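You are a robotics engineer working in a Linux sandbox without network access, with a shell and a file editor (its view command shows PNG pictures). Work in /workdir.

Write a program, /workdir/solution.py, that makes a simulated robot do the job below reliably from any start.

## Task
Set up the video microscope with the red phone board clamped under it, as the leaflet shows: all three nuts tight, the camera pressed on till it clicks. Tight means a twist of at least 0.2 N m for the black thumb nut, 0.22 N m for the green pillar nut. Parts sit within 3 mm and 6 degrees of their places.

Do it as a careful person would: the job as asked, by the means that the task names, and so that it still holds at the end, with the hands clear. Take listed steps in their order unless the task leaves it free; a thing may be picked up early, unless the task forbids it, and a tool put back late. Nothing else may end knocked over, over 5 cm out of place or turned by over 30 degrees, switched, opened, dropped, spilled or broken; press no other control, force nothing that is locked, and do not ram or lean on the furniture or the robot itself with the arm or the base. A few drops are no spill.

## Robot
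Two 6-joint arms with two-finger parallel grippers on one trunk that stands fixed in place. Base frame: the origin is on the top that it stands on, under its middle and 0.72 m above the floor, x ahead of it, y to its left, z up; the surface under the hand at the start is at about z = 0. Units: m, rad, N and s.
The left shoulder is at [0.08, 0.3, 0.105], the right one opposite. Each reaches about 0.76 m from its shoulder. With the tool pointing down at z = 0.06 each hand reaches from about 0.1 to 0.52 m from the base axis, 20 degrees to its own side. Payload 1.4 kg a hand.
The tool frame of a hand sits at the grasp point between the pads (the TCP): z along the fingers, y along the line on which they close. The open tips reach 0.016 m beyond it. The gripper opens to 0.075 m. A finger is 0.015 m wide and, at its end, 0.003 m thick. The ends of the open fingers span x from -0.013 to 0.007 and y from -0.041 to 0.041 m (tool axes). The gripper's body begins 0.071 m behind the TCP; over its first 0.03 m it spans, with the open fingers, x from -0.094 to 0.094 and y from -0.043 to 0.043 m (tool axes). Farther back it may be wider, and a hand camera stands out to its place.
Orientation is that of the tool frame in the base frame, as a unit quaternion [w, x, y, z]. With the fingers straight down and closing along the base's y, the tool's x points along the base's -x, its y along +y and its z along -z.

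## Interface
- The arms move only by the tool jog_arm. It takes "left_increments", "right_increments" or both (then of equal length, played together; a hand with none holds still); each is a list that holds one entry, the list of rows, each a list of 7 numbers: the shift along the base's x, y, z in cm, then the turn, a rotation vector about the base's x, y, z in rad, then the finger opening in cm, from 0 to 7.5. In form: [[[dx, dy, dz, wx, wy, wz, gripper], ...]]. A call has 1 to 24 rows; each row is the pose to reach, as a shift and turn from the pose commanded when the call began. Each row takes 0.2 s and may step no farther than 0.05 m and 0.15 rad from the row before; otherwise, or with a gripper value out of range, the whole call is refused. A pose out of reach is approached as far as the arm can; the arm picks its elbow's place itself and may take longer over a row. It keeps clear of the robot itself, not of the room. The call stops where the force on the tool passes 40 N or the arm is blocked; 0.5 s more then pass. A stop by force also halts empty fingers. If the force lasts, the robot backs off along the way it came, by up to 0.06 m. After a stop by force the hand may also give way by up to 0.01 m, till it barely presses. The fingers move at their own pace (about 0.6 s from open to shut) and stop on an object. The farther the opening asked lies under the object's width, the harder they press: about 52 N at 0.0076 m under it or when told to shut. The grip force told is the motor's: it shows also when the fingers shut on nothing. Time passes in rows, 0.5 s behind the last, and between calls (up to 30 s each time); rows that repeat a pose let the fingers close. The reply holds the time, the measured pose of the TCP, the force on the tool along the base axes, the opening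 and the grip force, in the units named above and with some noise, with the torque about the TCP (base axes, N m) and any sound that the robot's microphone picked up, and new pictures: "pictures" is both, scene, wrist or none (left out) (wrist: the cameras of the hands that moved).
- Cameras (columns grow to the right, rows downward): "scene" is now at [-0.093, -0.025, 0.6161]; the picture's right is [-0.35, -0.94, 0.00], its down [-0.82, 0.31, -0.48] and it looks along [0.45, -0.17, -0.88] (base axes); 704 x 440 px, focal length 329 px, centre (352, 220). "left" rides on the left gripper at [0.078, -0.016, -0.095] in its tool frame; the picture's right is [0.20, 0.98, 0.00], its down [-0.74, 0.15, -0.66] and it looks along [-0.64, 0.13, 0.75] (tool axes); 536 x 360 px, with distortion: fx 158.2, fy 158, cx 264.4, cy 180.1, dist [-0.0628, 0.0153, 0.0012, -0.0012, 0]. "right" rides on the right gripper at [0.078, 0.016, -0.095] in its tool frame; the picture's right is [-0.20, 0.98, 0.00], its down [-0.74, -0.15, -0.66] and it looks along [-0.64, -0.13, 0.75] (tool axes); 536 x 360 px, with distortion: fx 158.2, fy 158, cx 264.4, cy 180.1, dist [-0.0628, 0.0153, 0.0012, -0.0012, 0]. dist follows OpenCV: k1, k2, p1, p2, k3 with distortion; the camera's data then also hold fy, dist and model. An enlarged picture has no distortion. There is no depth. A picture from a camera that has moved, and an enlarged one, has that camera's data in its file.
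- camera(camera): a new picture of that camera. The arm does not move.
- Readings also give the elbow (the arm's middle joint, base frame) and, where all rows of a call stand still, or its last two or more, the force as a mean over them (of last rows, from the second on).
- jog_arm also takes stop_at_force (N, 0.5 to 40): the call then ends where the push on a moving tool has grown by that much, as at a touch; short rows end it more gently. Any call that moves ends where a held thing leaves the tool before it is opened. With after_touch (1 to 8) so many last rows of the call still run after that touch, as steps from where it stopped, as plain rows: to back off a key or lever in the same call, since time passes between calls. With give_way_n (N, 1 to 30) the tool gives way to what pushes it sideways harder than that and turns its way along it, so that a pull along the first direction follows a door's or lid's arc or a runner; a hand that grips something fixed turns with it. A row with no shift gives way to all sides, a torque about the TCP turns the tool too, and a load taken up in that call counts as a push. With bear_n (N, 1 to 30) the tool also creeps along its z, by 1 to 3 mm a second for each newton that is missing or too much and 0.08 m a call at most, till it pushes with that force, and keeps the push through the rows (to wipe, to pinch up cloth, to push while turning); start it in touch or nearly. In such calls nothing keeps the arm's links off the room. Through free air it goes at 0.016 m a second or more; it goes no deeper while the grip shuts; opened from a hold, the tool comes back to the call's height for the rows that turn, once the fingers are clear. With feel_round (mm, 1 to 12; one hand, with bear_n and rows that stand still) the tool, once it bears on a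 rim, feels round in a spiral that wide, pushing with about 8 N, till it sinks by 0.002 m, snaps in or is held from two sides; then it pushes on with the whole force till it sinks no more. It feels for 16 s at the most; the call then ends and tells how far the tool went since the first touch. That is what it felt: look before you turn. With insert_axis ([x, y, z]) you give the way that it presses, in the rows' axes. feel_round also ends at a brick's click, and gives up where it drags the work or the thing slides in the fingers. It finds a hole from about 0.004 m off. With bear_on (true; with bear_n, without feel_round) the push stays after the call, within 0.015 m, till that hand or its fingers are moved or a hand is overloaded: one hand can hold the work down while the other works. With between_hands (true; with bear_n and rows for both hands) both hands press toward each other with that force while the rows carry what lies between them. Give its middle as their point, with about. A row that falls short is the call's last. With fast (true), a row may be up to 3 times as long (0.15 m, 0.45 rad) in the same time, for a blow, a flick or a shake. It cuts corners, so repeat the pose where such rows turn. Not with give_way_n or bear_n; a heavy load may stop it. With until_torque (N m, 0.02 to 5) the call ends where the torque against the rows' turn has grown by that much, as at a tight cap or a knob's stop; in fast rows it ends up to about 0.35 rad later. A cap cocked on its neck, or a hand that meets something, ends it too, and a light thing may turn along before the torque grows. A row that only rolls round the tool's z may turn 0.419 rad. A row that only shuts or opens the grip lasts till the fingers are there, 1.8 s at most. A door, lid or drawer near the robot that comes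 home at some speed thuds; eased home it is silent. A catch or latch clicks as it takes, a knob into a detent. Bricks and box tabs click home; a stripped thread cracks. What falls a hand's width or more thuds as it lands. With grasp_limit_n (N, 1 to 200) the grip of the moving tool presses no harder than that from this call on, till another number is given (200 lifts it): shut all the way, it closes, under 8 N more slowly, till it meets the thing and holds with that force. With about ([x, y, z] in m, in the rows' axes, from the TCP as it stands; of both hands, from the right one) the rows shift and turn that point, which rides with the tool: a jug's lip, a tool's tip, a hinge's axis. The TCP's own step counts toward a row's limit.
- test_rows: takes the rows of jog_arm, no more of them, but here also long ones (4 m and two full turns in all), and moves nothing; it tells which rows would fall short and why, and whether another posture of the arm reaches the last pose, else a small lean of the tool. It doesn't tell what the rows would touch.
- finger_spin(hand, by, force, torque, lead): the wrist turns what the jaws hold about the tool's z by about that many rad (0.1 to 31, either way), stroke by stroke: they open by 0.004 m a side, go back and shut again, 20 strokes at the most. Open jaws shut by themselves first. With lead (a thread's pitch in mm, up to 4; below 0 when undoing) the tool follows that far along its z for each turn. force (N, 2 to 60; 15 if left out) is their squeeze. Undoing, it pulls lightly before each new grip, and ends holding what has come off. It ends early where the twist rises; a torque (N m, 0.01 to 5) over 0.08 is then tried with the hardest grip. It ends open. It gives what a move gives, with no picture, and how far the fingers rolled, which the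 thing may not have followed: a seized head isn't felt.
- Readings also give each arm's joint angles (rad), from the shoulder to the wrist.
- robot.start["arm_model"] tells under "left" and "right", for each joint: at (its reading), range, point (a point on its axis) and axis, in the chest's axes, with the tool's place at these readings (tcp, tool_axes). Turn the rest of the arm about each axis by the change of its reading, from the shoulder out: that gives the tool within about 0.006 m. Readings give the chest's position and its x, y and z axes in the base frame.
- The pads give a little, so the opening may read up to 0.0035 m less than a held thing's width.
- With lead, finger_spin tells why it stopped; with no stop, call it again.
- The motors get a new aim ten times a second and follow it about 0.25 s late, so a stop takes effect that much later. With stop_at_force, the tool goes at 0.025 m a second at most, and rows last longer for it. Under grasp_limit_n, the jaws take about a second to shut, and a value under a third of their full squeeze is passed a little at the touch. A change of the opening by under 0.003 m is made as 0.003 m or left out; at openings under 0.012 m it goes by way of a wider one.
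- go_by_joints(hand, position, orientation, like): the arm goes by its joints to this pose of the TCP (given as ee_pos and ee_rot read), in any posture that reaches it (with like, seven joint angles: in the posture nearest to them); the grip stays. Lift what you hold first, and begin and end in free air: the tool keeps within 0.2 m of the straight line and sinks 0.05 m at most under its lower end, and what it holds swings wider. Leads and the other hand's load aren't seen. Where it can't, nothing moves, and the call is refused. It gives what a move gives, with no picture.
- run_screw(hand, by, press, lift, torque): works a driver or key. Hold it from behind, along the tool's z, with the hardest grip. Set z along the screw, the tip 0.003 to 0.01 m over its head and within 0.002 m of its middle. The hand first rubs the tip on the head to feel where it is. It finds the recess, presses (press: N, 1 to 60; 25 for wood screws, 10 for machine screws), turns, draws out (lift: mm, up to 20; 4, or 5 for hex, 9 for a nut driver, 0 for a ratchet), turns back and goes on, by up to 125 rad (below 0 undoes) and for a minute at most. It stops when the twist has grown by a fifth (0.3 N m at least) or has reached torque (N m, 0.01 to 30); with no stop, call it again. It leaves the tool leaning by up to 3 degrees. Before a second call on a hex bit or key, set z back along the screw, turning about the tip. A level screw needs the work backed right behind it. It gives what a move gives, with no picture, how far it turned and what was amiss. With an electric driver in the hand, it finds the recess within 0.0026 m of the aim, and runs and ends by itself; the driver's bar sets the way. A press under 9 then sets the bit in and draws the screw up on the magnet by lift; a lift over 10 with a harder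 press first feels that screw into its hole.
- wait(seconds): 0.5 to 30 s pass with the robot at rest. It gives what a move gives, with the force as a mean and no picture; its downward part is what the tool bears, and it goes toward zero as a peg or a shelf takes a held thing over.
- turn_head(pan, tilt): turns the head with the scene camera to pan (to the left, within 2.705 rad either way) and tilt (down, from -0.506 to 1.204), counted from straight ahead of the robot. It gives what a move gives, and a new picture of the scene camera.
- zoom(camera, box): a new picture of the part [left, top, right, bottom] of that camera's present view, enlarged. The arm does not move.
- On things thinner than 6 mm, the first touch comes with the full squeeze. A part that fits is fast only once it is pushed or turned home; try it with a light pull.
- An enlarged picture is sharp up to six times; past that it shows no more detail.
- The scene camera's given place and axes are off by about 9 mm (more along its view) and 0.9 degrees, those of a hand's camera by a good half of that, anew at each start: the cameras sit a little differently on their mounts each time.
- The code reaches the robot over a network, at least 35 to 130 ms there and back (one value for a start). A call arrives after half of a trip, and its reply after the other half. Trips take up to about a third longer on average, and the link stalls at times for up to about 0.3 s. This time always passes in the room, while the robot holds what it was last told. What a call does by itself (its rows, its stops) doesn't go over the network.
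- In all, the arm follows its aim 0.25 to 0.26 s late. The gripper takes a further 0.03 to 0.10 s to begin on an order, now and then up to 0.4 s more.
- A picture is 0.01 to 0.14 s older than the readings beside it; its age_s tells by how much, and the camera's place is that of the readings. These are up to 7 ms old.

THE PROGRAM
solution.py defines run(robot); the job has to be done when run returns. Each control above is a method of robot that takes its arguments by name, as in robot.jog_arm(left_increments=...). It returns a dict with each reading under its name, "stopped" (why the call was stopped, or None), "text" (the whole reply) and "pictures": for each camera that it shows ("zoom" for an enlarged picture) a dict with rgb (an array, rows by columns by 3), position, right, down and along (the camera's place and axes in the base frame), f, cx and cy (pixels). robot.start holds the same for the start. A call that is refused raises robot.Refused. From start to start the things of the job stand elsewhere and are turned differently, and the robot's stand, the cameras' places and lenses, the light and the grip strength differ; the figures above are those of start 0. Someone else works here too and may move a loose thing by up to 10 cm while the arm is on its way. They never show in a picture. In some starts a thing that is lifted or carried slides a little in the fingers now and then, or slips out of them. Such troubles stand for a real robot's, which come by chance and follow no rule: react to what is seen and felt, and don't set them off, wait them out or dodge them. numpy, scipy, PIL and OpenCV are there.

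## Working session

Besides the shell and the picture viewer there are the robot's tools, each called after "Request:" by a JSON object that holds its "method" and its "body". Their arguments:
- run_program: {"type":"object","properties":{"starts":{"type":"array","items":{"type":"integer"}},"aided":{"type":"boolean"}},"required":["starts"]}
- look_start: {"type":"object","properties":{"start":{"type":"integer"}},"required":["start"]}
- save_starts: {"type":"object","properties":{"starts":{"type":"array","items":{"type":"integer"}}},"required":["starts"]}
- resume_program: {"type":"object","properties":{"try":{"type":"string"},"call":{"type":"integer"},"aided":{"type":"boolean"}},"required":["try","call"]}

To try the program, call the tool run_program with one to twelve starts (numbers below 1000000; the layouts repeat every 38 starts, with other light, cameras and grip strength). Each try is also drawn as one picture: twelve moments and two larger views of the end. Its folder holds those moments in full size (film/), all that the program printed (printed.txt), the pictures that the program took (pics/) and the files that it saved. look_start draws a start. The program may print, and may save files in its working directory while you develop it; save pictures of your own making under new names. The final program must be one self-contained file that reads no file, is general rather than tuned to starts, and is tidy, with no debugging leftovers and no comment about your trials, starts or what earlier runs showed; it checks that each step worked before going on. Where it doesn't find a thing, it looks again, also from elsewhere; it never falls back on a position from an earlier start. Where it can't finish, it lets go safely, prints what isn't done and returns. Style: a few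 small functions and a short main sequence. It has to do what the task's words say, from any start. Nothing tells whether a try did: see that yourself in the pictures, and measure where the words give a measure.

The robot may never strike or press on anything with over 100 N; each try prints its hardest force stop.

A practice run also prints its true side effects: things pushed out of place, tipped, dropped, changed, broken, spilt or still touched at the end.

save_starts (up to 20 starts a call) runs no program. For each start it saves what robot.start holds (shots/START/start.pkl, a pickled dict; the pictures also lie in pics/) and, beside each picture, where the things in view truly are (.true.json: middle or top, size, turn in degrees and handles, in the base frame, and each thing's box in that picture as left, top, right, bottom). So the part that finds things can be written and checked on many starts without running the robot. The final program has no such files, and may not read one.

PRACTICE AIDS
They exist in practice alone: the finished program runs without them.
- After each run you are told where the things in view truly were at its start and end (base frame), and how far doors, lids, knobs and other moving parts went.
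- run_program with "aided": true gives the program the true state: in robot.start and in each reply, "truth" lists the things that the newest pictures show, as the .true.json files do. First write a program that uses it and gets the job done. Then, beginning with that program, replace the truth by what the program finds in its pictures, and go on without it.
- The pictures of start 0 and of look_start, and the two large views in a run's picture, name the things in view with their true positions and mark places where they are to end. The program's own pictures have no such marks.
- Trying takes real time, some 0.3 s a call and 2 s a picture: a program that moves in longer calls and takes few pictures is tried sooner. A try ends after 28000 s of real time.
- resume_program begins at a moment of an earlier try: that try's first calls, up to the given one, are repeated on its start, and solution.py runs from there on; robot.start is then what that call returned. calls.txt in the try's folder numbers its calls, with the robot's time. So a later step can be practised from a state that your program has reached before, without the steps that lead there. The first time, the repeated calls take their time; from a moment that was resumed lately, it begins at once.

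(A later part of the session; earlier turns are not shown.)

```bash
cd /workdir; wc -l dev/src/*; cat dev/src/50_arm*
```

```text
   111 dev/src/00_base.py
   128 dev/src/10_solid.py
   120 dev/src/15_models.py
   187 dev/src/20_vision.py
   189 dev/src/25_search.py
    63 dev/src/30_kin.py
    87 dev/src/40_belief.py
   299 dev/src/50_arm.py
   306 dev/src/60_bench.py
   437 dev/src/70_plan.py
   186 dev/src/80_survey.py
   415 dev/src/85_skills.py
   128 dev/src/90_main.py
  2656 total
# ---------------------------------------------------------------- arms and cameras

# How far the joints may be from their readings: for good, in one posture, and after one move.
JOINT_ERROR = np.array([[15, 15, 18, 35, 35, 50], [4, 4, 5, 7, 7, 7], [1.8, 0.6, 0.6, 1, 1.5, 2]]) / 1000
SWAY = np.diag((3 * JOINT_ERROR[1]) ** 2)                              # and now and then, as after a touch
PARKED = np.array([0.0, -0.7, 1.55, 0.6, 0.0, 0.0])
STIFFNESS = np.array([80, 80, 80, 10, 10, 10]) * 1000.0                # of the joints, in N mm per rad
SHAKE = 0.011, -0.009, 0.007, -0.005, 0.0035, -0.002, 0, 0
MOST_SAG, WIDE_OPEN, FULL_SQUEEZE = 12.0, 75.0, 200


class Stopped(Trouble):
    """A move ended before its last row."""


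class Arm:
    """One arm. Its poses and joint angles are true ones, as far as they are known, not those that it reads."""

    def __init__(self, robot, belief, hand):
        self.robot, self.belief, self.hand = robot, belief, hand
        self.errors, self.slot = np.zeros(18), belief.claim(self, np.diag(JOINT_ERROR.ravel() ** 2))
        self.foot = pose((60, 300 * SIDE[hand], 0))
        self.mount = Frame(belief, None, self.foot, spread(3.5, (0.012, 0.012, 0)))
        self.other, self.held, self.held_width, self.clicked, self.adrift = None, None, 0.0, False, False
        self.read(robot.start)
        self.aim, self.sag, self.opening = self.reading, np.zeros(6), WIDE_OPEN
        self.camera = Camera(robot, belief, hand, self, spread(4.5, 0.006))

    def read(self, reply):
        self.posture = j = reply[self.hand + '_joint angles']
        mirror = -SIDE[self.hand]
        q = np.array([mirror * j[0], j[1], j[3], j[4], mirror * (j[5] - PI / 2), mirror * j[6]])
        J, miss = jacobian(q)[:3], 1000 * np.array(reply[self.hand + '_ee_pos']) - (self.foot @ fk(q))[:3, 3]
        self.reading = q + J.T @ np.linalg.solve(J @ J.T + np.eye(3) * 200 ** 2, miss)
        self.width = 1000 * reply[self.hand + '_width']
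        self.clicked |= any(line.startswith('heard') and ('snap' in line or 'click' in line) for line in reply.get('text', '').split('\n'))

    def tool(self, q):
        return self.mount.T @ fk(q)

    def joints(self, T):
        return ik(inv(self.mount.T) @ T)

    @property
    def offset(self):
        return self.errors.reshape(3, 6).sum(0)

    @property
    def q(self):
        return self.reading + self.offset

    @property
    def T(self):
        return self.tool(self.q)

    @property
    def target(self):
        """Where the joints would come to rest if nothing held them back."""
        return self.aim + self.offset - self.sag

    @property
    def aimed(self):
        return self.tool(self.target)

    def nudge(self, change):
        self.errors = self.errors + change

    def slope(self):
        H = lever(self.T[:3, 3] - self.mount.T[:3, 3]) @ self.mount.slope()
        H[:, self.slot] = np.tile(jacobian(self.q), 3)
        return H

    def loosen(self, cov):
        self.belief.fade(slice(self.slot.start + 6, self.slot.start + 12), 1.0, cov)

    @property
    def limits(self):
        """The ends of the joints, or of their readings where those come first."""
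        return Q_LOW + np.maximum(self.offset, 0), Q_HIGH + np.minimum(self.offset, 0)

    def leeway(self, q):
        low, high = self.limits
        return min((q - low).min(), (high - q).min())

    def nimble(self, q):
        """Whether the arm is well away from its ends, from full stretch, and from having its hand over its own foot."""
        return self.leeway(q) > 0.015 and q[2] > 0.44 and links(q)[3] @ rz(q[0])[:, 0] > 45

    def solve(self, T, margin=0.02):
        q = self.joints(T)
        return q if q is not None and self.leeway(q) > margin and q[2] > 0.45 else None

    def eased(self, T, point):
        """The pose T, leant outward a little about that point if it is too high or too far for the arm."""
        axis = unit(np.cross(UP, apply(T, -HAND) - self.foot[:3, 3]))
        for lean in np.arange(0, 0.17, 0.02):
            leant = pose(point, rot(-lean * axis)) @ pose(-point) @ T
            if (q := self.solve(leant, 0.03)) is not None and q[2] > 0.6:
                return leant
        return T

    def raised(self, T, height):
        return self.eased(lifted(T, height), T[:3, 3] + UP * height)

    def scope(self, T, distance):
        """How much of that distance the joints let the tool draw back from T."""
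        while distance > 0 and self.solve(backed(T, distance)) is None:
            distance -= 4
        return max(distance, 0)

    def take(self, reply):
        """Takes in the readings after a move; the arm that holds still creeps, too."""
        for arm in (self, self.other):
            before = arm.reading
            arm.read(reply)
            move = gap(fk(before), fk(arm.reading))
            kept = np.repeat([1, math.exp(-(norm(move[:3]) / 250) ** 2 - (norm(move[3:]) / 0.7) ** 2), 0], 6)
            arm.errors *= kept
            arm.belief.fade(arm.slot, kept, np.diag(JOINT_ERROR.ravel() ** 2 * (1 - kept ** 2)))

    def send(self, path, **options):
        """Runs through these joint angles, one row each."""
        while path:
            aims, begin = [q - self.offset + self.sag for q in path[:24]], fk(self.aim)
            lead = joint_steps(self.aim, aims[0], 46.0, 0.142)[1:-1]
            aims, path = (lead + aims)[:24], path[24 - len(lead):]
            rows = [[*map(float, gap(begin, fk(q)) * (0.1, 0.1, 0.1, 1, 1, 1)), self.opening / 10] for q in aims]
            try:
                reply = self.robot.jog_arm(**{self.hand + '_increments': [rows]}, **options)
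            except self.robot.Refused as refusal:
                raise Trouble(f'a move was refused: {refusal}') from refusal
            self.take(reply)
            self.aim = aims[-1]
            stop = reply['stopped'] or 'out of reach' in reply['text'] and 'a pose was out of reach'
            if stop:
                self.aim, self.adrift = self.reading, self.adrift or 'torque' not in stop
                self.take(self.robot.wait(seconds=1.0))
            if self.held and not self.opening and self.width < self.held_width - 5:
                lost, self.held = self.held, None
                lost.lose()
                raise Trouble(f'the {lost.name} slipped out of the fingers')
            if stop or 'leant on' in reply['text']:
                raise Stopped(stop or 'the arm touched something')

    def anchor(self):
        """Commands its present aim outright, in free air; after a stop the commanded pose is only roughly known."""
        T, self.adrift = self.foot @ fk(self.aim), False
        position, orientation = T[:3, 3] / 1000, np.roll(Rotation.from_matrix(T[:3, :3]).as_quat(), 1)
        with suppress(self.robot.Refused):
            self.take(self.robot.go_by_joints(hand=self.hand, position=position.tolist(), orientation=orientation.tolist(), like=list(self.posture)))

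    def along(self, T, step=25.0, turn=0.1, start=None):
        """Joint angles on the straight line to T."""
        start = self.aimed if start is None else start
        way = gap(start, T)
        count = int(max(norm(way[:3]) / step, norm(way[3:]) / turn)) + 1
        path = [self.solve(moved(start, way * (k + 1) / count), -0.04) for k in range(count)]
        if any(q is None for q in path):
            raise Trouble('a pose is out of reach')
        return list(np.clip(path, *self.limits))

    def line(self, T, step=25.0, **options):
        self.send(self.along(T, step), **options)

    def swing(self, *stops):
        """Goes straight in joint angles from each stop to the next, slowing down at each."""
        self.sag = np.zeros(6)
        path = [self.target]
        for stop in stops:
            steps = joint_steps(path[-1], stop, 32.0, 0.13)
            path += [(3 * steps[0] + steps[1]) / 4, *steps[1:-1], (steps[-2] + 3 * stop) / 4, stop]
        self.send(path[1:])

    def glide(self, T):
        """Goes to T and ends with a dying shake, which keeps friction from leaving an error and moves the tool as little as can be."""
        path = self.along(T, 12.0)
        J = jacobian(path[-1])[:3] * np.array([[1], [1], [2]])
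        signs = min(product((1, -1), (1.3,), (1.3, -1.3), *[(1, -1)] * 3), key=lambda s: norm(J @ s))
        self.send(path + [path[-1] + size * np.array(signs) for size in SHAKE])

    def settle(self, T, within):
        """Goes to T through free air, and allows from then on for the sag that shows there. Gives how far off it ends."""
        for _ in range(3):
            self.glide(T)
            miss = gap(self.T, T)
            if max(norm(miss[:3] / within), norm(miss[3:]) / (0.01 * np.max(within))) < 1:
                break
            self.sag = self.sag + 0.85 * joint_moves(self.q, miss, 35.0)
            shift = jacobian(self.q) @ self.sag * LEVERAGE
            self.sag /= max(norm(shift) / (MOST_SAG + 0.6 * max(shift[2], 0)), 1)
        return norm(miss[:3])

    def pushing(self, T, point, force):
        """The joint angles to aim at, for the tool to stand at T and push that point straight down with that force."""
        q = self.along(T, start=T)[0]
        return q - force * (lever(point - T[:3, 3]) @ jacobian(q))[2] / STIFFNESS

    def relax(self):
        """Stops pushing."""
        self.line(self.T, 6.0)

    def grip(self, opening, squeeze=FULL_SQUEEZE):
        self.opening, self.sag = opening, np.zeros(6)
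        with suppress(Stopped):
            self.send([self.target] * (3 if squeeze == FULL_SQUEEZE else 8), grasp_limit_n=squeeze)

    def bodies(self, q):
        """The arm at those joint angles, as shapes with their poses; the fingers come first, the foot last."""
        shoulder, elbow, _, root, T = links(q)
        frames = [T, T] + [pose(point, rz(q[0]) @ ry(q[1:k].sum())) for point, k in ((root, 4), (elbow, 3), (shoulder, 2))]
        shapes = fingers(round(self.width), 1.5), PALM, WRIST_MOTOR, FORE_LINK, UPPER_LINK
        return [*zip(shapes, self.mount.T @ frames), (FOOT, self.foot)]

    def spine(self, q):
        """Points along the upper arm, the forearm and the hand at those joint angles."""
        shoulder, elbow, wrist, root, T = links(q)
        return apply(self.foot, np.r_[np.linspace(shoulder, elbow, 5)[:-1], np.linspace(elbow, wrist, 4), np.linspace(root, T[:3, 3], 4)])

    def balls(self, q, opening):
        """Balls that fill the arm at those joint angles, eight for its forearm and wrist first."""
        _, elbow, wrist, root, T = links(q)
        hand, motor = hand_balls(round(opening), -16 * SIDE[self.hand]), pose(root, rz(q[0]) @ ry(q[1:4].sum()))
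        centres = np.r_[np.linspace(elbow, wrist, 6), apply(motor, [(-69, 0, -2), (-64, 0, -20)]), apply(T, hand[:, :3])]
        return np.c_[apply(self.mount.T, centres), np.r_[np.linspace(55, 42, 6), 34, 34, hand[:, 3]]]


class Camera(Frame):
    def __init__(self, robot, belief, name, parent, cov):
        self.robot, self.name, self.lens = robot, name, robot.start['pictures'][name]
        super().__init__(belief, parent, inv(parent.T) @ told_pose(self.lens), cov)
        self.size = np.array(self.lens['rgb'].shape[1::-1])

    def pixels(self, points):
        """Where the points lie in its whole picture."""
        v = apply(inv(self.T), points)
        v = np.clip(v[:, :2] / np.maximum(v[:, 2:], 1.0), -2, 2)
        k1, k2 = self.lens['dist'][:2] if 'dist' in self.lens else (0, 0)
        r2 = dots(v, v)[:, None]
        return v * (1 + k1 * r2 + k2 * r2 ** 2) * self.lens['f'] + (self.lens['cx'], self.lens['cy'])

    def recall(self, view):
        view.T = self.T

    def face(self, points):
        """Whether any of the points lie in its picture."""
        return (np.abs(self.pixels(points) / self.size - 0.5) < 0.47).all(1).any()

    def enlarge(self, corner, size):
        box = [int(round(v)) for v in (*corner, *(corner + size))]
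        return self.robot.zoom(camera=self.name, box=box)['pictures']['zoom']

    def zoom(self, points, margin=8.0):
        """An enlarged picture of the points."""
        pixels = np.clip(self.pixels(points), 0, self.size)
        lo, hi = pixels.min(0), pixels.max(0)
        margin *= self.lens['f'] / norm(np.mean(points, 0) - self.T[:3, 3])
        size = self.size * np.clip(((hi - lo + 2 * margin) / self.size).max(), 1 / 6, 0.8)
        return View(self.enlarge(np.clip((lo + hi - size) / 2, 0, self.size - size), size), self.T)


class Head(Camera):
    """The scene camera; it rides on the pose that the robot tells for it."""

    def __init__(self, robot, belief):
        self.told = told_pose(robot.start['pictures']['scene'])
        super().__init__(robot, belief, 'scene', Frame(belief, None, self.told, spread(0, 0)), spread(8.0, 0.012))

    def turn(self, pan, tilt=1.0):
        picture = self.robot.turn_head(pan=pan, tilt=tilt)['pictures']['scene']
        self.parent.local = self.told = told_pose(picture)
        self.loosen(spread(0.2, 0.0005))
        return picture

    def mosaic(self, pan, points, times=3):
        """The whole view at that pan, pieced together from enlarged pictures where the points lie."""
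        whole = self.turn(pan)
        rgb = cv2.resize(np.ascontiguousarray(whole['rgb']), None, fx=times, fy=times)
        whole = dict(whole, rgb=rgb, **{key: whole[key] * times for key in ('f', 'cx', 'cy')})
        pixels, tile = self.pixels(points), self.size / times
        for cell in np.unique(pixels[((pixels > 0) & (pixels < self.size)).all(1)] // tile, axis=0):
            part = self.enlarge(np.clip(cell * tile - 2, 0, self.size - tile - 4), tile + 4)
            k, (x, y), (width, height) = whole['f'] / part['f'], (cell * self.size).astype(int), self.size
            M = np.c_[np.eye(2) * k, [whole[c] - 0.5 - k * (part[c] - 0.5) - at for c, at in (('cx', x), ('cy', y))]]
            piece, plain = cv2.warpAffine(part['rgb'], M, (width, height), borderMode=cv2.BORDER_REPLICATE), rgb[y:y + height, x:x + width]
            plain[:] = np.minimum(piece * (plain.mean((0, 1)) / piece.mean((0, 1))), 255)
        return View(whole, self.T)

    def recall(self, view):
        """Takes the head to stand as it did for that view."""
        self.parent.local = view.told
        view.T = self.T

    def face(self, points):
        """Turns to the points, unless they are well in view."""
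        self.parent.local, point = self.told, points.mean(0)
        if np.abs(self.pixels(point[None])[0] / self.size - 0.5).max() > 0.33:
            way = point - self.T[:3, 3]
            self.turn(math.atan2(way[1], way[0]), float(np.clip(math.atan2(-way[2], norm(way[:2])), 0.6, 1.15)))
        return True
```

```bash
cd /workdir; cat dev/src/85_skills*
```

```text
# ---------------------------------------------------------------- picking and placing

STAND_DECK = 22.9                                 # just over the blocks of the clamps
NUDGED, FALLEN = spread((12, 12, 0.3), (0.003, 0.003, 0.2)), spread((8, 8, 4), (0.1, 0.1, 0.2))


def in_hand(part, slide, across=0.4):
    """The doubt about a held part that may have slid that far between the fingers, mostly downward."""
    carry, down = lever(part.local[:3, 3]), np.r_[part.parent.T[2, :3] * (slide, 0, slide), 0, 0, 0]
    return carry @ (spread((across * slide, 0.1, across * slide), (0.004, 0.025 * slide, 0.004)) + np.outer(down, down)) @ carry.T


def over(part, goal, height):
    """The tool's pose that holds the part that high over its goal."""
    T = lifted(goal, height)
    return part.parent.eased(T @ inv(part.local), T[:3, 3]) if height > part.seat.snug + 4 else T @ inv(part.local)


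def look_at_held(bench, part):
    """Looks how the part hangs in the fingers."""
    bench.look(part.parent.camera, [part], {part: in_hand(part, 8.0, 0.6)})


def take_hold(plan):
    """Shuts the fingers on the part. That centres it between them, and squares it up unless it jams on its edges."""
    part, arm = plan.part, plan.arm
    arm.grip(0, max(plan.pinch.squeeze, 80 * abs(plan.skew)))
    excess = arm.width + 1.5 - plan.pinch.width
    if not -3.5 < excess < 3.5 + 22 * abs(plan.skew):
        part.dropped = True
        part.loosen(NUDGED)
        raise Trouble(f'the fingers did not shut on the {part.name}')
    x, _, z, _, pitch, _ = gap(pose(), inv(part.T @ plan.approach) @ arm.T)
    part.put(arm, arm.T @ inv((plan.approach if excess > 5 else plan.grasp) @ pose((x, 0, z), ry(pitch))), spread(0, 0))
    part.loosen(in_hand(part, 0.5, 1.2 + 15 * abs(plan.skew)) + spread(0, 0.1 * abs(plan.skew)))
    arm.held, arm.held_width, arm.clicked = part, arm.width, False


def likeliest_lie(view, part, others):
    """The evidence, pose and lie that suit a close view of a fallen part best. Each way up is fitted roughly, and again where the best one lies."""
    believed = part.lie(part.T)
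    best = 0, part.T, believed
    for doubt in (FALLEN, FALLEN / 9):
        _, seen, was = best
        for lie in part.lies():
            T = seen if (lie == was).all() else levelled(seen, was) @ inv(was) @ lie
            T = pose((apply(seen, part.shape.middle) - apply(T, part.shape.middle)) * (1, 1, 0)) @ T
            T = locate(view, part.shape, T, doubt, others).T
            merit = evidence(view, part.shape, T, others) * (1.12 if (lie == believed).all() else 1)
            best = max(best, (merit, T, lie), key=lambda find: find[0])
    return best


def tell_lie(bench, arm, part):
    """Looks from close by which way up a part lies that has fallen; some of its sides are much alike from afar."""
    view = arm.camera.zoom(part.corners, 16)
    merit, T, lie = likeliest_lie(view, part, bench.scene(part) + arm.bodies(arm.q)[:1])
    if merit > 15 and (lie != part.lie(part.T)).any():
        part.put(None, *repose(bench, part, T, view.T[:3, 3]))


def examine(bench, part):
    """Takes the nearer hand to where it can tell how a fallen part lies."""
    arm = min(bench.arms, key=lambda arm: norm(arm.foot[:3, 3] - part.middle))
    choices = outlooks(bench, arm, part.middle)
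    for q in islice((q for q in choices if in_sight(arm, q, part.corners, bench.scene(part) + arm.bodies(q)[:1]).mean() > 0.9), 1):
        bench.travel(arm, q, WIDE_OPEN)
        tell_lie(bench, arm, part)
        bench.look(arm.camera, [part], {part: FALLEN, arm: SWAY})


def make_sure(bench, plan, margin=12):
    """Looks from the hand, or else from the head, whether the part still lies where the plan has it."""
    part, arm = plan.part, plan.arm
    part.loosen(spread((1, 1, 0), (0, 0, 0.02)))
    slack, round_it = {part: FALLEN if part.dropped else NUDGED}, np.concatenate([part.corners + margin * rz(k * PI / 2)[0] for k in range(4)])
    if hidden(bench, plan, arm.q, part.T):
        bench.look(bench.head, [part], slack, round_it)
    else:
        if part.dropped and margin and unit(arm.camera.T[:3, 3] - part.middle)[2] > 0.55:
            tell_lie(bench, arm, part)
        part.found = bool(bench.look(arm.camera, [part], {**slack, arm: SWAY}, round_it))
    if not part.found or norm(gap(part.origin @ plan.grasp, part.T @ plan.grasp) * (1, 1, 1, 12, 12, 0)) > 12:
        bench.plan = None if part.found else plan
        raise Trouble(f'the {part.name} is not where it was')


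def fetch(bench, plan):
    """Goes to the part, makes sure of it from close by, if need be over what is in the way, and takes hold of it."""
    part, arm = plan.part, plan.arm
    part.local = part.local @ plan.pick_turn
    part.origin = part.T
    before = backed(part.T @ plan.approach, STANDOFF)
    higher = (arm.solve(lifted(before, rise)) for rise in range(20, 140, 20) if hidden(bench, plan, arm.joints(before), part.T))
    for q in islice((q for q in higher if q is not None and not hidden(bench, plan, q, part.T) and bench.clearance(arm, [q], plan.opening)[0] > 5), 1):
        bench.travel(arm, q, plan.opening)
        make_sure(bench, plan)
    bench.travel(arm, arm.joints(before), plan.opening)
    for distance in (14, 0, 0):
        make_sure(bench, plan, distance)
        goal = backed(part.T @ plan.approach, distance)
        miss = arm.settle(goal, np.array([1.5, 1.5, 0.8]) + distance)
        if miss > 5 + distance + max(goal[2, 3] - arm.T[2, 3], 0):
            arm.line(backed(arm.T, STANDOFF - distance), 8.0)
            part.found = False
            raise Trouble(f'something is in the way at the {part.name}')
        if miss < 2.2 and not distance:
            break
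    part.origin = part.T
    take_hold(plan)


def lift(bench, plan):
    """Raises the held part clear of the table, or of its guide, and looks how it hangs."""
    part, arm = plan.part, plan.arm
    rise = part.seat.entry + 14 - part.miss[2] if part.near_seat else STANDOFF + part.origin[2, 3] - part.T[2, 3]
    while rise > 0 and arm.solve(arm.raised(arm.aimed, rise)) is None:
        rise -= 2
    arm.line(arm.raised(arm.aimed, max(rise, 0)), 8.0)
    part.loosen(in_hand(part, 0.6))
    look_at_held(bench, part)
    bench.look(bench.head, [part], {arm: SWAY})


def attend(bench, plan):
    """Takes the idle hand to where its camera sees the held part and its seat from another side than the working one."""
    part, arm, idle = plan.part, plan.arm, plan.arm.other
    spot, work = part.seat.T[:3, 3] + UP * part.seat.entry, [plan.goal @ pose(R=rz(-k * plan.sweep / 3)) @ plan.grasp for k in range(4)]
    beside = [arm.q, *(arm.joints(backed(lifted(T, plan.drop), back)) for T in work[:4 if plan.sweep else 1] for back in (0, STANDOFF))]
    side = unit((arm.camera.T[:3, 3] - spot)[:2])
    points = np.r_[apply(lifted(plan.goal, part.seat.entry + 6), part.shape.sketch), apply(plan.goal, part.shape.sketch)]
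    bodies = bench.scene(part) + arm.bodies(arm.q)

    def cost(way):
        return abs(norm(way) - 240) / 200 + 2 * abs(unit(way)[2] - 0.5) + abs(unit(way[:2]) @ side) / 2

    choices = outlooks(bench, idle, spot, cost, [q for q in beside if q is not None])
    shown = [in_sight(idle, q, points, bodies + idle.bodies(q)[:1]).mean() - k / 200 for k, q in enumerate(choices)]
    try:
        if choices:
            bench.swing(idle, choices[np.argmax(shown)])
    except Trouble:
        bench.park(idle)


def see_stand(bench, arm):
    """Makes sure of the stand, which slides easily, from the idle hand and the head, or else from the working hand."""
    stand = bench.stand
    stand.loosen(spread((0.1, 0.1, 0), (0, 0, 0.001)))
    seen = bench.look(arm.other.camera, [stand], {stand: NUDGED / 4, arm.other: SWAY}) + bench.look(bench.head, [stand], {stand: NUDGED / 4})
    if not (seen or bench.look(arm.camera, [stand], {stand: NUDGED / 4})):
        find_again(bench, stand)
        raise Trouble('the stand has shifted')


def watch(bench, plan):
    """Looks at the held part and what it is to go on, from both hands and from the head."""
    part, arm, stand = plan.part, plan.arm, bench.stand
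    see_stand(bench, arm)
    spot = part.seat.T[:3, 3] + UP * part.seat.entry
    marks = [t for t in bench.things if t is stand or t.seated and t.shape.distance(apply(inv(t.T), spot[None]))[0] < 45]
    near = np.r_[part.corners, spot + np.array([(x, y, -min(spot[2] - 10, 45)) for x in (-20, 20) for y in (-20, 20)])]
    part.loosen(in_hand(part, 0.5))
    look_at_held(bench, part)
    bench.look_round(arm, [*marks, part], {arm: SWAY}, near)


def allow_for_slide(bench, plan):
    """Makes sure that the hand has room at the seat with the part as it now hangs."""
    actual = replace(plan, grasp=inv(plan.part.local))
    if norm(gap(plan.grasp, actual.grasp) * (1, 1, 1, 50, 50, 50)) > 6:
        cost, plan.drop = seat_cost(bench, actual, plan.goal)
        if cost == np.inf:
            raise Trouble(f'the {plan.part.name} has slid too far in the fingers')


def carry(bench, plan):
    """Brings the held part close over its seat."""
    part, arm, entry = plan.part, plan.arm, plan.part.seat.entry
    allow_for_slide(bench, plan)
    stops = [arm.joints(over(part, plan.goal, entry + rise)) for rise in (26, 20, 14, 8)]
    stops = [q for q in stops if q is not None and arm.nimble(q)]
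    if not stops:
        raise Trouble(f'the {part.name} cannot be held over its place')
    bench.travel(arm, stops[0])
    part.seat.allow_for_play()
    attend(bench, plan)
    watch(bench, plan)
    allow_for_slide(bench, plan)
    arm.settle(over(part, plan.goal, entry + 6), 1.5)
    watch(bench, plan)


def wiggle(bench, plan, T, size, depth, hopping=False):
    """Rubs the held part round about the tool pose T, pressing lightly so that it drops into its guide, and lets it sink."""
    arm, axis, path = plan.arm, pose(apply(T, plan.part.local[:3, 3])), []
    way, twist = bench.chance.uniform(0, 2 * PI), (0.015 if size > 2 else 0.04) * (plan.part.symmetry < ROUND)
    for k in range(18):
        reach = size * math.sin(1.26 * k) * (not hopping)
        shift = pose(reach * rz(way + 0.29 * k)[:, 0] - 1.5 * UP, rz(twist * math.sin(0.9 * k)))
        hop = hopping * size / 400 * bench.chance.choice((-1, 1), 6) * bench.chance.uniform(0.6, 1.3, 6)
        path.append(arm.pushing(axis @ shift @ inv(axis) @ T, axis[:3, 3], 0.7) + hop)
    arm.send(arm.along(T, 2.5) + path + arm.along(lifted(T, -depth), 1.6, start=lifted(T, -3)))


def resting_height(plan):
    """How high over its seat the part is when the hand can take it no lower."""
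    part, seat = plan.part, plan.part.seat
    tips = apply(inv(part.local), fingers(round(plan.arm.width)).corners)[:, 2].min()
    return seat.thread or (3.0 if seat.click else max(plan.drop, -tips))


def beside_stud(plan, attempt):
    """Feels whether a nut that has gone down hangs free instead of resting on its thread."""
    part, arm = plan.part, plan.arm
    arm.line(lifted(arm.T, -part.miss[2] - 2.5), 2.0)
    free = part.miss[2] < 2.3 - attempt / 3 or norm(part.miss[:2]) > 4.2 + attempt / 4
    arm.relax()
    if free:
        arm.loosen(SWAY)
    return free


def enter(bench, plan):
    """Gets the part into its guide. Where it catches, it is raised and tried again close by."""
    part, arm, level = plan.part, plan.arm, plan.part.seat.snug
    for attempt in range(20):
        goal = pose(0.6 * math.sqrt(attempt) * rz(2.4 * attempt)[:, 0]) @ plan.goal
        arm.glide(over(part, goal, level + 4))
        end = min(resting_height(plan), level)
        wiggle(bench, plan, over(part, goal, level), 4.0, min(7, level - end + 4), (attempt + (part.symmetry == ROUND)) % 2)
        down = part.miss[2] < max(level - 3.2, end + 1.5 + attempt / 20)
        if down and not (part.seat.twist and beside_stud(plan, attempt)):
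            return
        arm.line(lifted(arm.T, level + 6 - part.miss[2]), 4.0)
        if part.seat.twist and part.miss[2] < level - 1.5:
            return arm.relax()
        if down or attempt % 3 == 1:
            watch(bench, plan)
    raise Trouble(f'the {part.name} does not go onto its guide')


def lay(bench, plan):
    """Holds a part that is too thin to feel its pocket just over it, and shifts it till it is seen to be in line."""
    part, arm = plan.part, plan.arm
    for attempt in range(5):
        arm.settle(over(part, plan.goal, max(resting_height(plan), 1.5) + 1.0), np.array([0.4, 0.4, 0.9]))
        watch(bench, plan)
        if np.abs(part.corners - apply(plan.goal, part.shape.corners))[:, :2].max() < 0.55 + attempt / 10:
            return


def slide(bench, plan):
    """Follows the guide down. Where the part sticks, it is rocked and held more loosely."""
    part, arm, stuck = plan.part, plan.arm, 0
    while (way := part.miss[2] - resting_height(plan)) > 1.8 and stuck < 4:
        before = part.miss[2]
        arm.line(lifted(arm.T, -min(way + 3, 10)), 2.0)
        if before - part.miss[2] < min(way - 1.8, 4):
            stuck += 1
            if part.seat.let_go and part.symmetry > 1:
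                arm.grip(0, 4)
            wiggle(bench, plan, arm.T, 1.0, 4)
    if way > max(part.seat.let_go - plan.drop, 4) or norm(part.miss[:2]) > 6:
        raise Trouble(f'the {part.name} does not go down')
    plan.drop = max(part.miss[2], 0) * bool(part.seat.let_go)


def screw_down(plan):
    """Turns a nut clockwise, stroke by stroke, till three strokes running have ended against its twist."""
    part, arm, goal, tight = plan.part, plan.arm, plan.goal, 0
    shares = np.linspace(0, 1, int(plan.sweep / 0.13) + 2)
    arc = [arm.joints(lifted(goal, 0.5 - 2 * share) @ pose(R=rz(-plan.sweep * share)) @ plan.grasp) for share in shares]
    for _ in range(int(2.5 * part.seat.thread * 2 * PI / plan.sweep)):
        arm.opening = plan.pinch.width + 9
        reached = np.argmin([norm(q - arm.q) for q in arc])
        arm.send([arm.target, *joint_steps(arm.q, arc[reached], 10.0, 0.1)[1:-1], *arc[reached::-1]])
        arm.opening = 0
        try:
            arm.send([arm.target, *arc[1:]], until_torque=part.seat.twist + 0.1)
            tight = 0
        except Stopped as stop:
            tight = tight + 1 if 'torque' in str(stop) else 0
        part.put(arm, lifted(goal, part.seat.thread / 2), spread(1.0, 0.01))
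        if tight == 3:
            part.loose = False
            return
    raise Trouble(f'the {part.name} does not come tight')


def press_on(plan):
    """Pushes the part straight down, harder and harder, till it clicks."""
    part, arm = plan.part, plan.arm
    for force in range(4, 39, 2):
        T = over(part, plan.goal, part.miss[2])
        arm.send(joint_steps(arm.target, arm.pushing(T, part.middle, force), 8.0, 0.05)[1:])
        if arm.clicked:
            return
    raise Trouble(f'the {part.name} does not click')


def let_go(plan, host):
    """Opens the fingers and draws them back."""
    part, arm = plan.part, plan.arm
    arm.relax()
    arm.held = None
    part.attach(host)
    part.loose &= not (part.seat.click and arm.clicked)
    arm.grip(min(max(plan.pinch.width, arm.width) + (8 if host else 13), WIDE_OPEN))
    arm.line(backed(arm.aimed, arm.scope(arm.aimed, plan.retreat)), 8.0)


def touchdown(bench, plan):
    """The tool's pose at which the part as it now hangs meets the table at its stopover, level if that can be done."""
    part, goal = plan.part, plan.stopover @ plan.seat_turn
    level = pick_cost(bench, replace(plan, grasp=inv(part.local), skew=0), goal, [part]) < np.inf
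    tool = goal @ (inv(part.local) if level else plan.grasp)
    return lifted(tool, apply(goal, part.shape.corners)[:, 2].min() - apply(tool @ part.local, part.shape.corners)[:, 2].min())


def set_down(bench, plan):
    """Carries the held part to its stopover and leaves it there."""
    part, arm = plan.part, plan.arm
    bench.travel(arm, arm.joints(arm.raised(touchdown(bench, plan), STANDOFF)))
    look_at_held(bench, part)
    tool = touchdown(bench, plan)
    arm.settle(lifted(tool, 6), 2.5)
    arm.line(lifted(tool, -4), 2.0)
    let_go(plan, None)
    part.put(None, levelled(part.T, plan.stopover @ plan.seat_turn), spread((2, 2, 0.1), (0.001, 0.001, 0.04)))
    part.rest = part.T[2, 3] * part.upright
    if plan.lean:
        part.lose()


def vantages(bench, arm, point):
    """Leaves the hand where it is, then takes it out of the way, then to other places from which it sees the point."""
    yield
    bench.park(arm)
    yield
    for q in outlooks(bench, arm, point)[:9:4]:
        if bench.visit(arm, q):
            yield


def check(bench, plan):
    """Looks whether the part sits on its seat, from elsewhere too if it does not show at once or seems to be off."""
    part, seat, arm, doubts = plan.part, plan.part.seat, plan.arm, 0
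    astray = spread((2, 2, 1 + max(plan.drop / 2, min(seat.entry, 25) / 3)), 0.05)
    seat.allow_for_play()
    for _ in vantages(bench, arm, apply(seat.T, part.shape.middle)):
        see_stand(bench, arm)
        part.put(seat.host, seat.T, spread((0.7, 0.7, 1.2), 0.02))
        part.found = part in bench.look_round(arm, [seat.host, part], {part: astray})
        doubts += part.found and not part.home
        if part.home or doubts == 2:
            break
    if not part.found:
        part.lose()
    part.loose |= bool(seat.twist) and not part.home
    part.seated = part.home and not part.loose


def pushers(bench, part, point, way):
    """Ways for fingertips to stand against that point of a seated flat part's edge, just over the blocks of the clamps.

    One finger of the open hand takes a long side; the nearly shut hand takes an end, astride the stud.
    """
    low, opening = STAND_DECK - part.seat.T[2, 3], 13 if way[1] else part.pinches[0].width + 9
    for arm, side, tilt in product(bench.arms, (1, -1), TILTS[4:]):
        pinch = Pinch(opening, low, low + 2.5)
        tool = pinch.tool(side, tilt)
        pad = apply(tool, PAD)
        reach = (pad[pad[:, 2] < pinch.high] @ way).max() if way[1] else -opening / 2
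        yield Plan(part, arm, pinch, pose(point - reach * way) @ tool, abs(tilt))


def push_edge(bench, part, point, way, distance):
    """Pushes a flat part that way, from that distance till that point of its edge is in its place."""
    def costed(plan):
        end = part.seat.T @ plan.grasp
        start = pose(-(distance + 4) * ahead) @ end
        return replace(plan, cost=plan.cost + strain(bench, plan.arm, [end, start, backed(start, STANDOFF)], plan.pinch.width, [part]))

    ahead = part.seat.T[:3, :3] @ way
    for plan in cheapest(map(costed, pushers(bench, part, point, way)))[:1]:
        arm, start = plan.arm, pose(-(distance + 4) * way) @ plan.grasp
        bench.travel(arm, arm.joints(backed(part.seat.T @ start, STANDOFF)), plan.pinch.width)
        for height in (8, 0):
            bench.look(arm.camera, [bench.stand], {arm: SWAY})
            if arm.settle(lifted(part.seat.T @ start, height), np.array([1.5, 1.5, 0.7]) + height) > 5 + height:
                arm.line(backed(arm.T, STANDOFF), 8.0)
                return arm
        for beyond in (2, 3.5, 5, 6.5):
            arm.line(part.seat.T @ pose(beyond * way) @ plan.grasp, 0.8)
            if gap(part.seat.T @ plan.grasp, arm.T)[:3] @ ahead > 0.8:
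                break
        arm.line(lifted(part.seat.T @ start, 2), 3.0)
        arm.line(backed(arm.aimed, STANDOFF), 8.0)
        return arm


def nudge(bench, plan):
    """Pushes a flat part that rides on its guides in between them, each time where its edge stands out most."""
    part, (x, y, _) = plan.part, plan.part.shape.hi
    points = np.array([(0, y, 0), (0, -y, 0), *((side * x, along, 0) for side in (1, -1) for along in (0, 22, -22))])
    ways = -np.sign(points) * np.where(points[:, :1], (1, 0, 0), (0, 1, 0))
    for _ in range(6):
        out = dots(points - apply(inv(part.seat.T) @ part.T, points), ways) - np.abs(points[:, 1] * ways[:, 0]) / 100
        if part.seated or not part.found or out.max() > 9:
            return
        k = np.argmax(out + bench.chance.normal(0, 0.25, len(out)))
        check(bench, replace(plan, arm=push_edge(bench, part, points[k], ways[k], max(out[k], 0)) or plan.arm))
```

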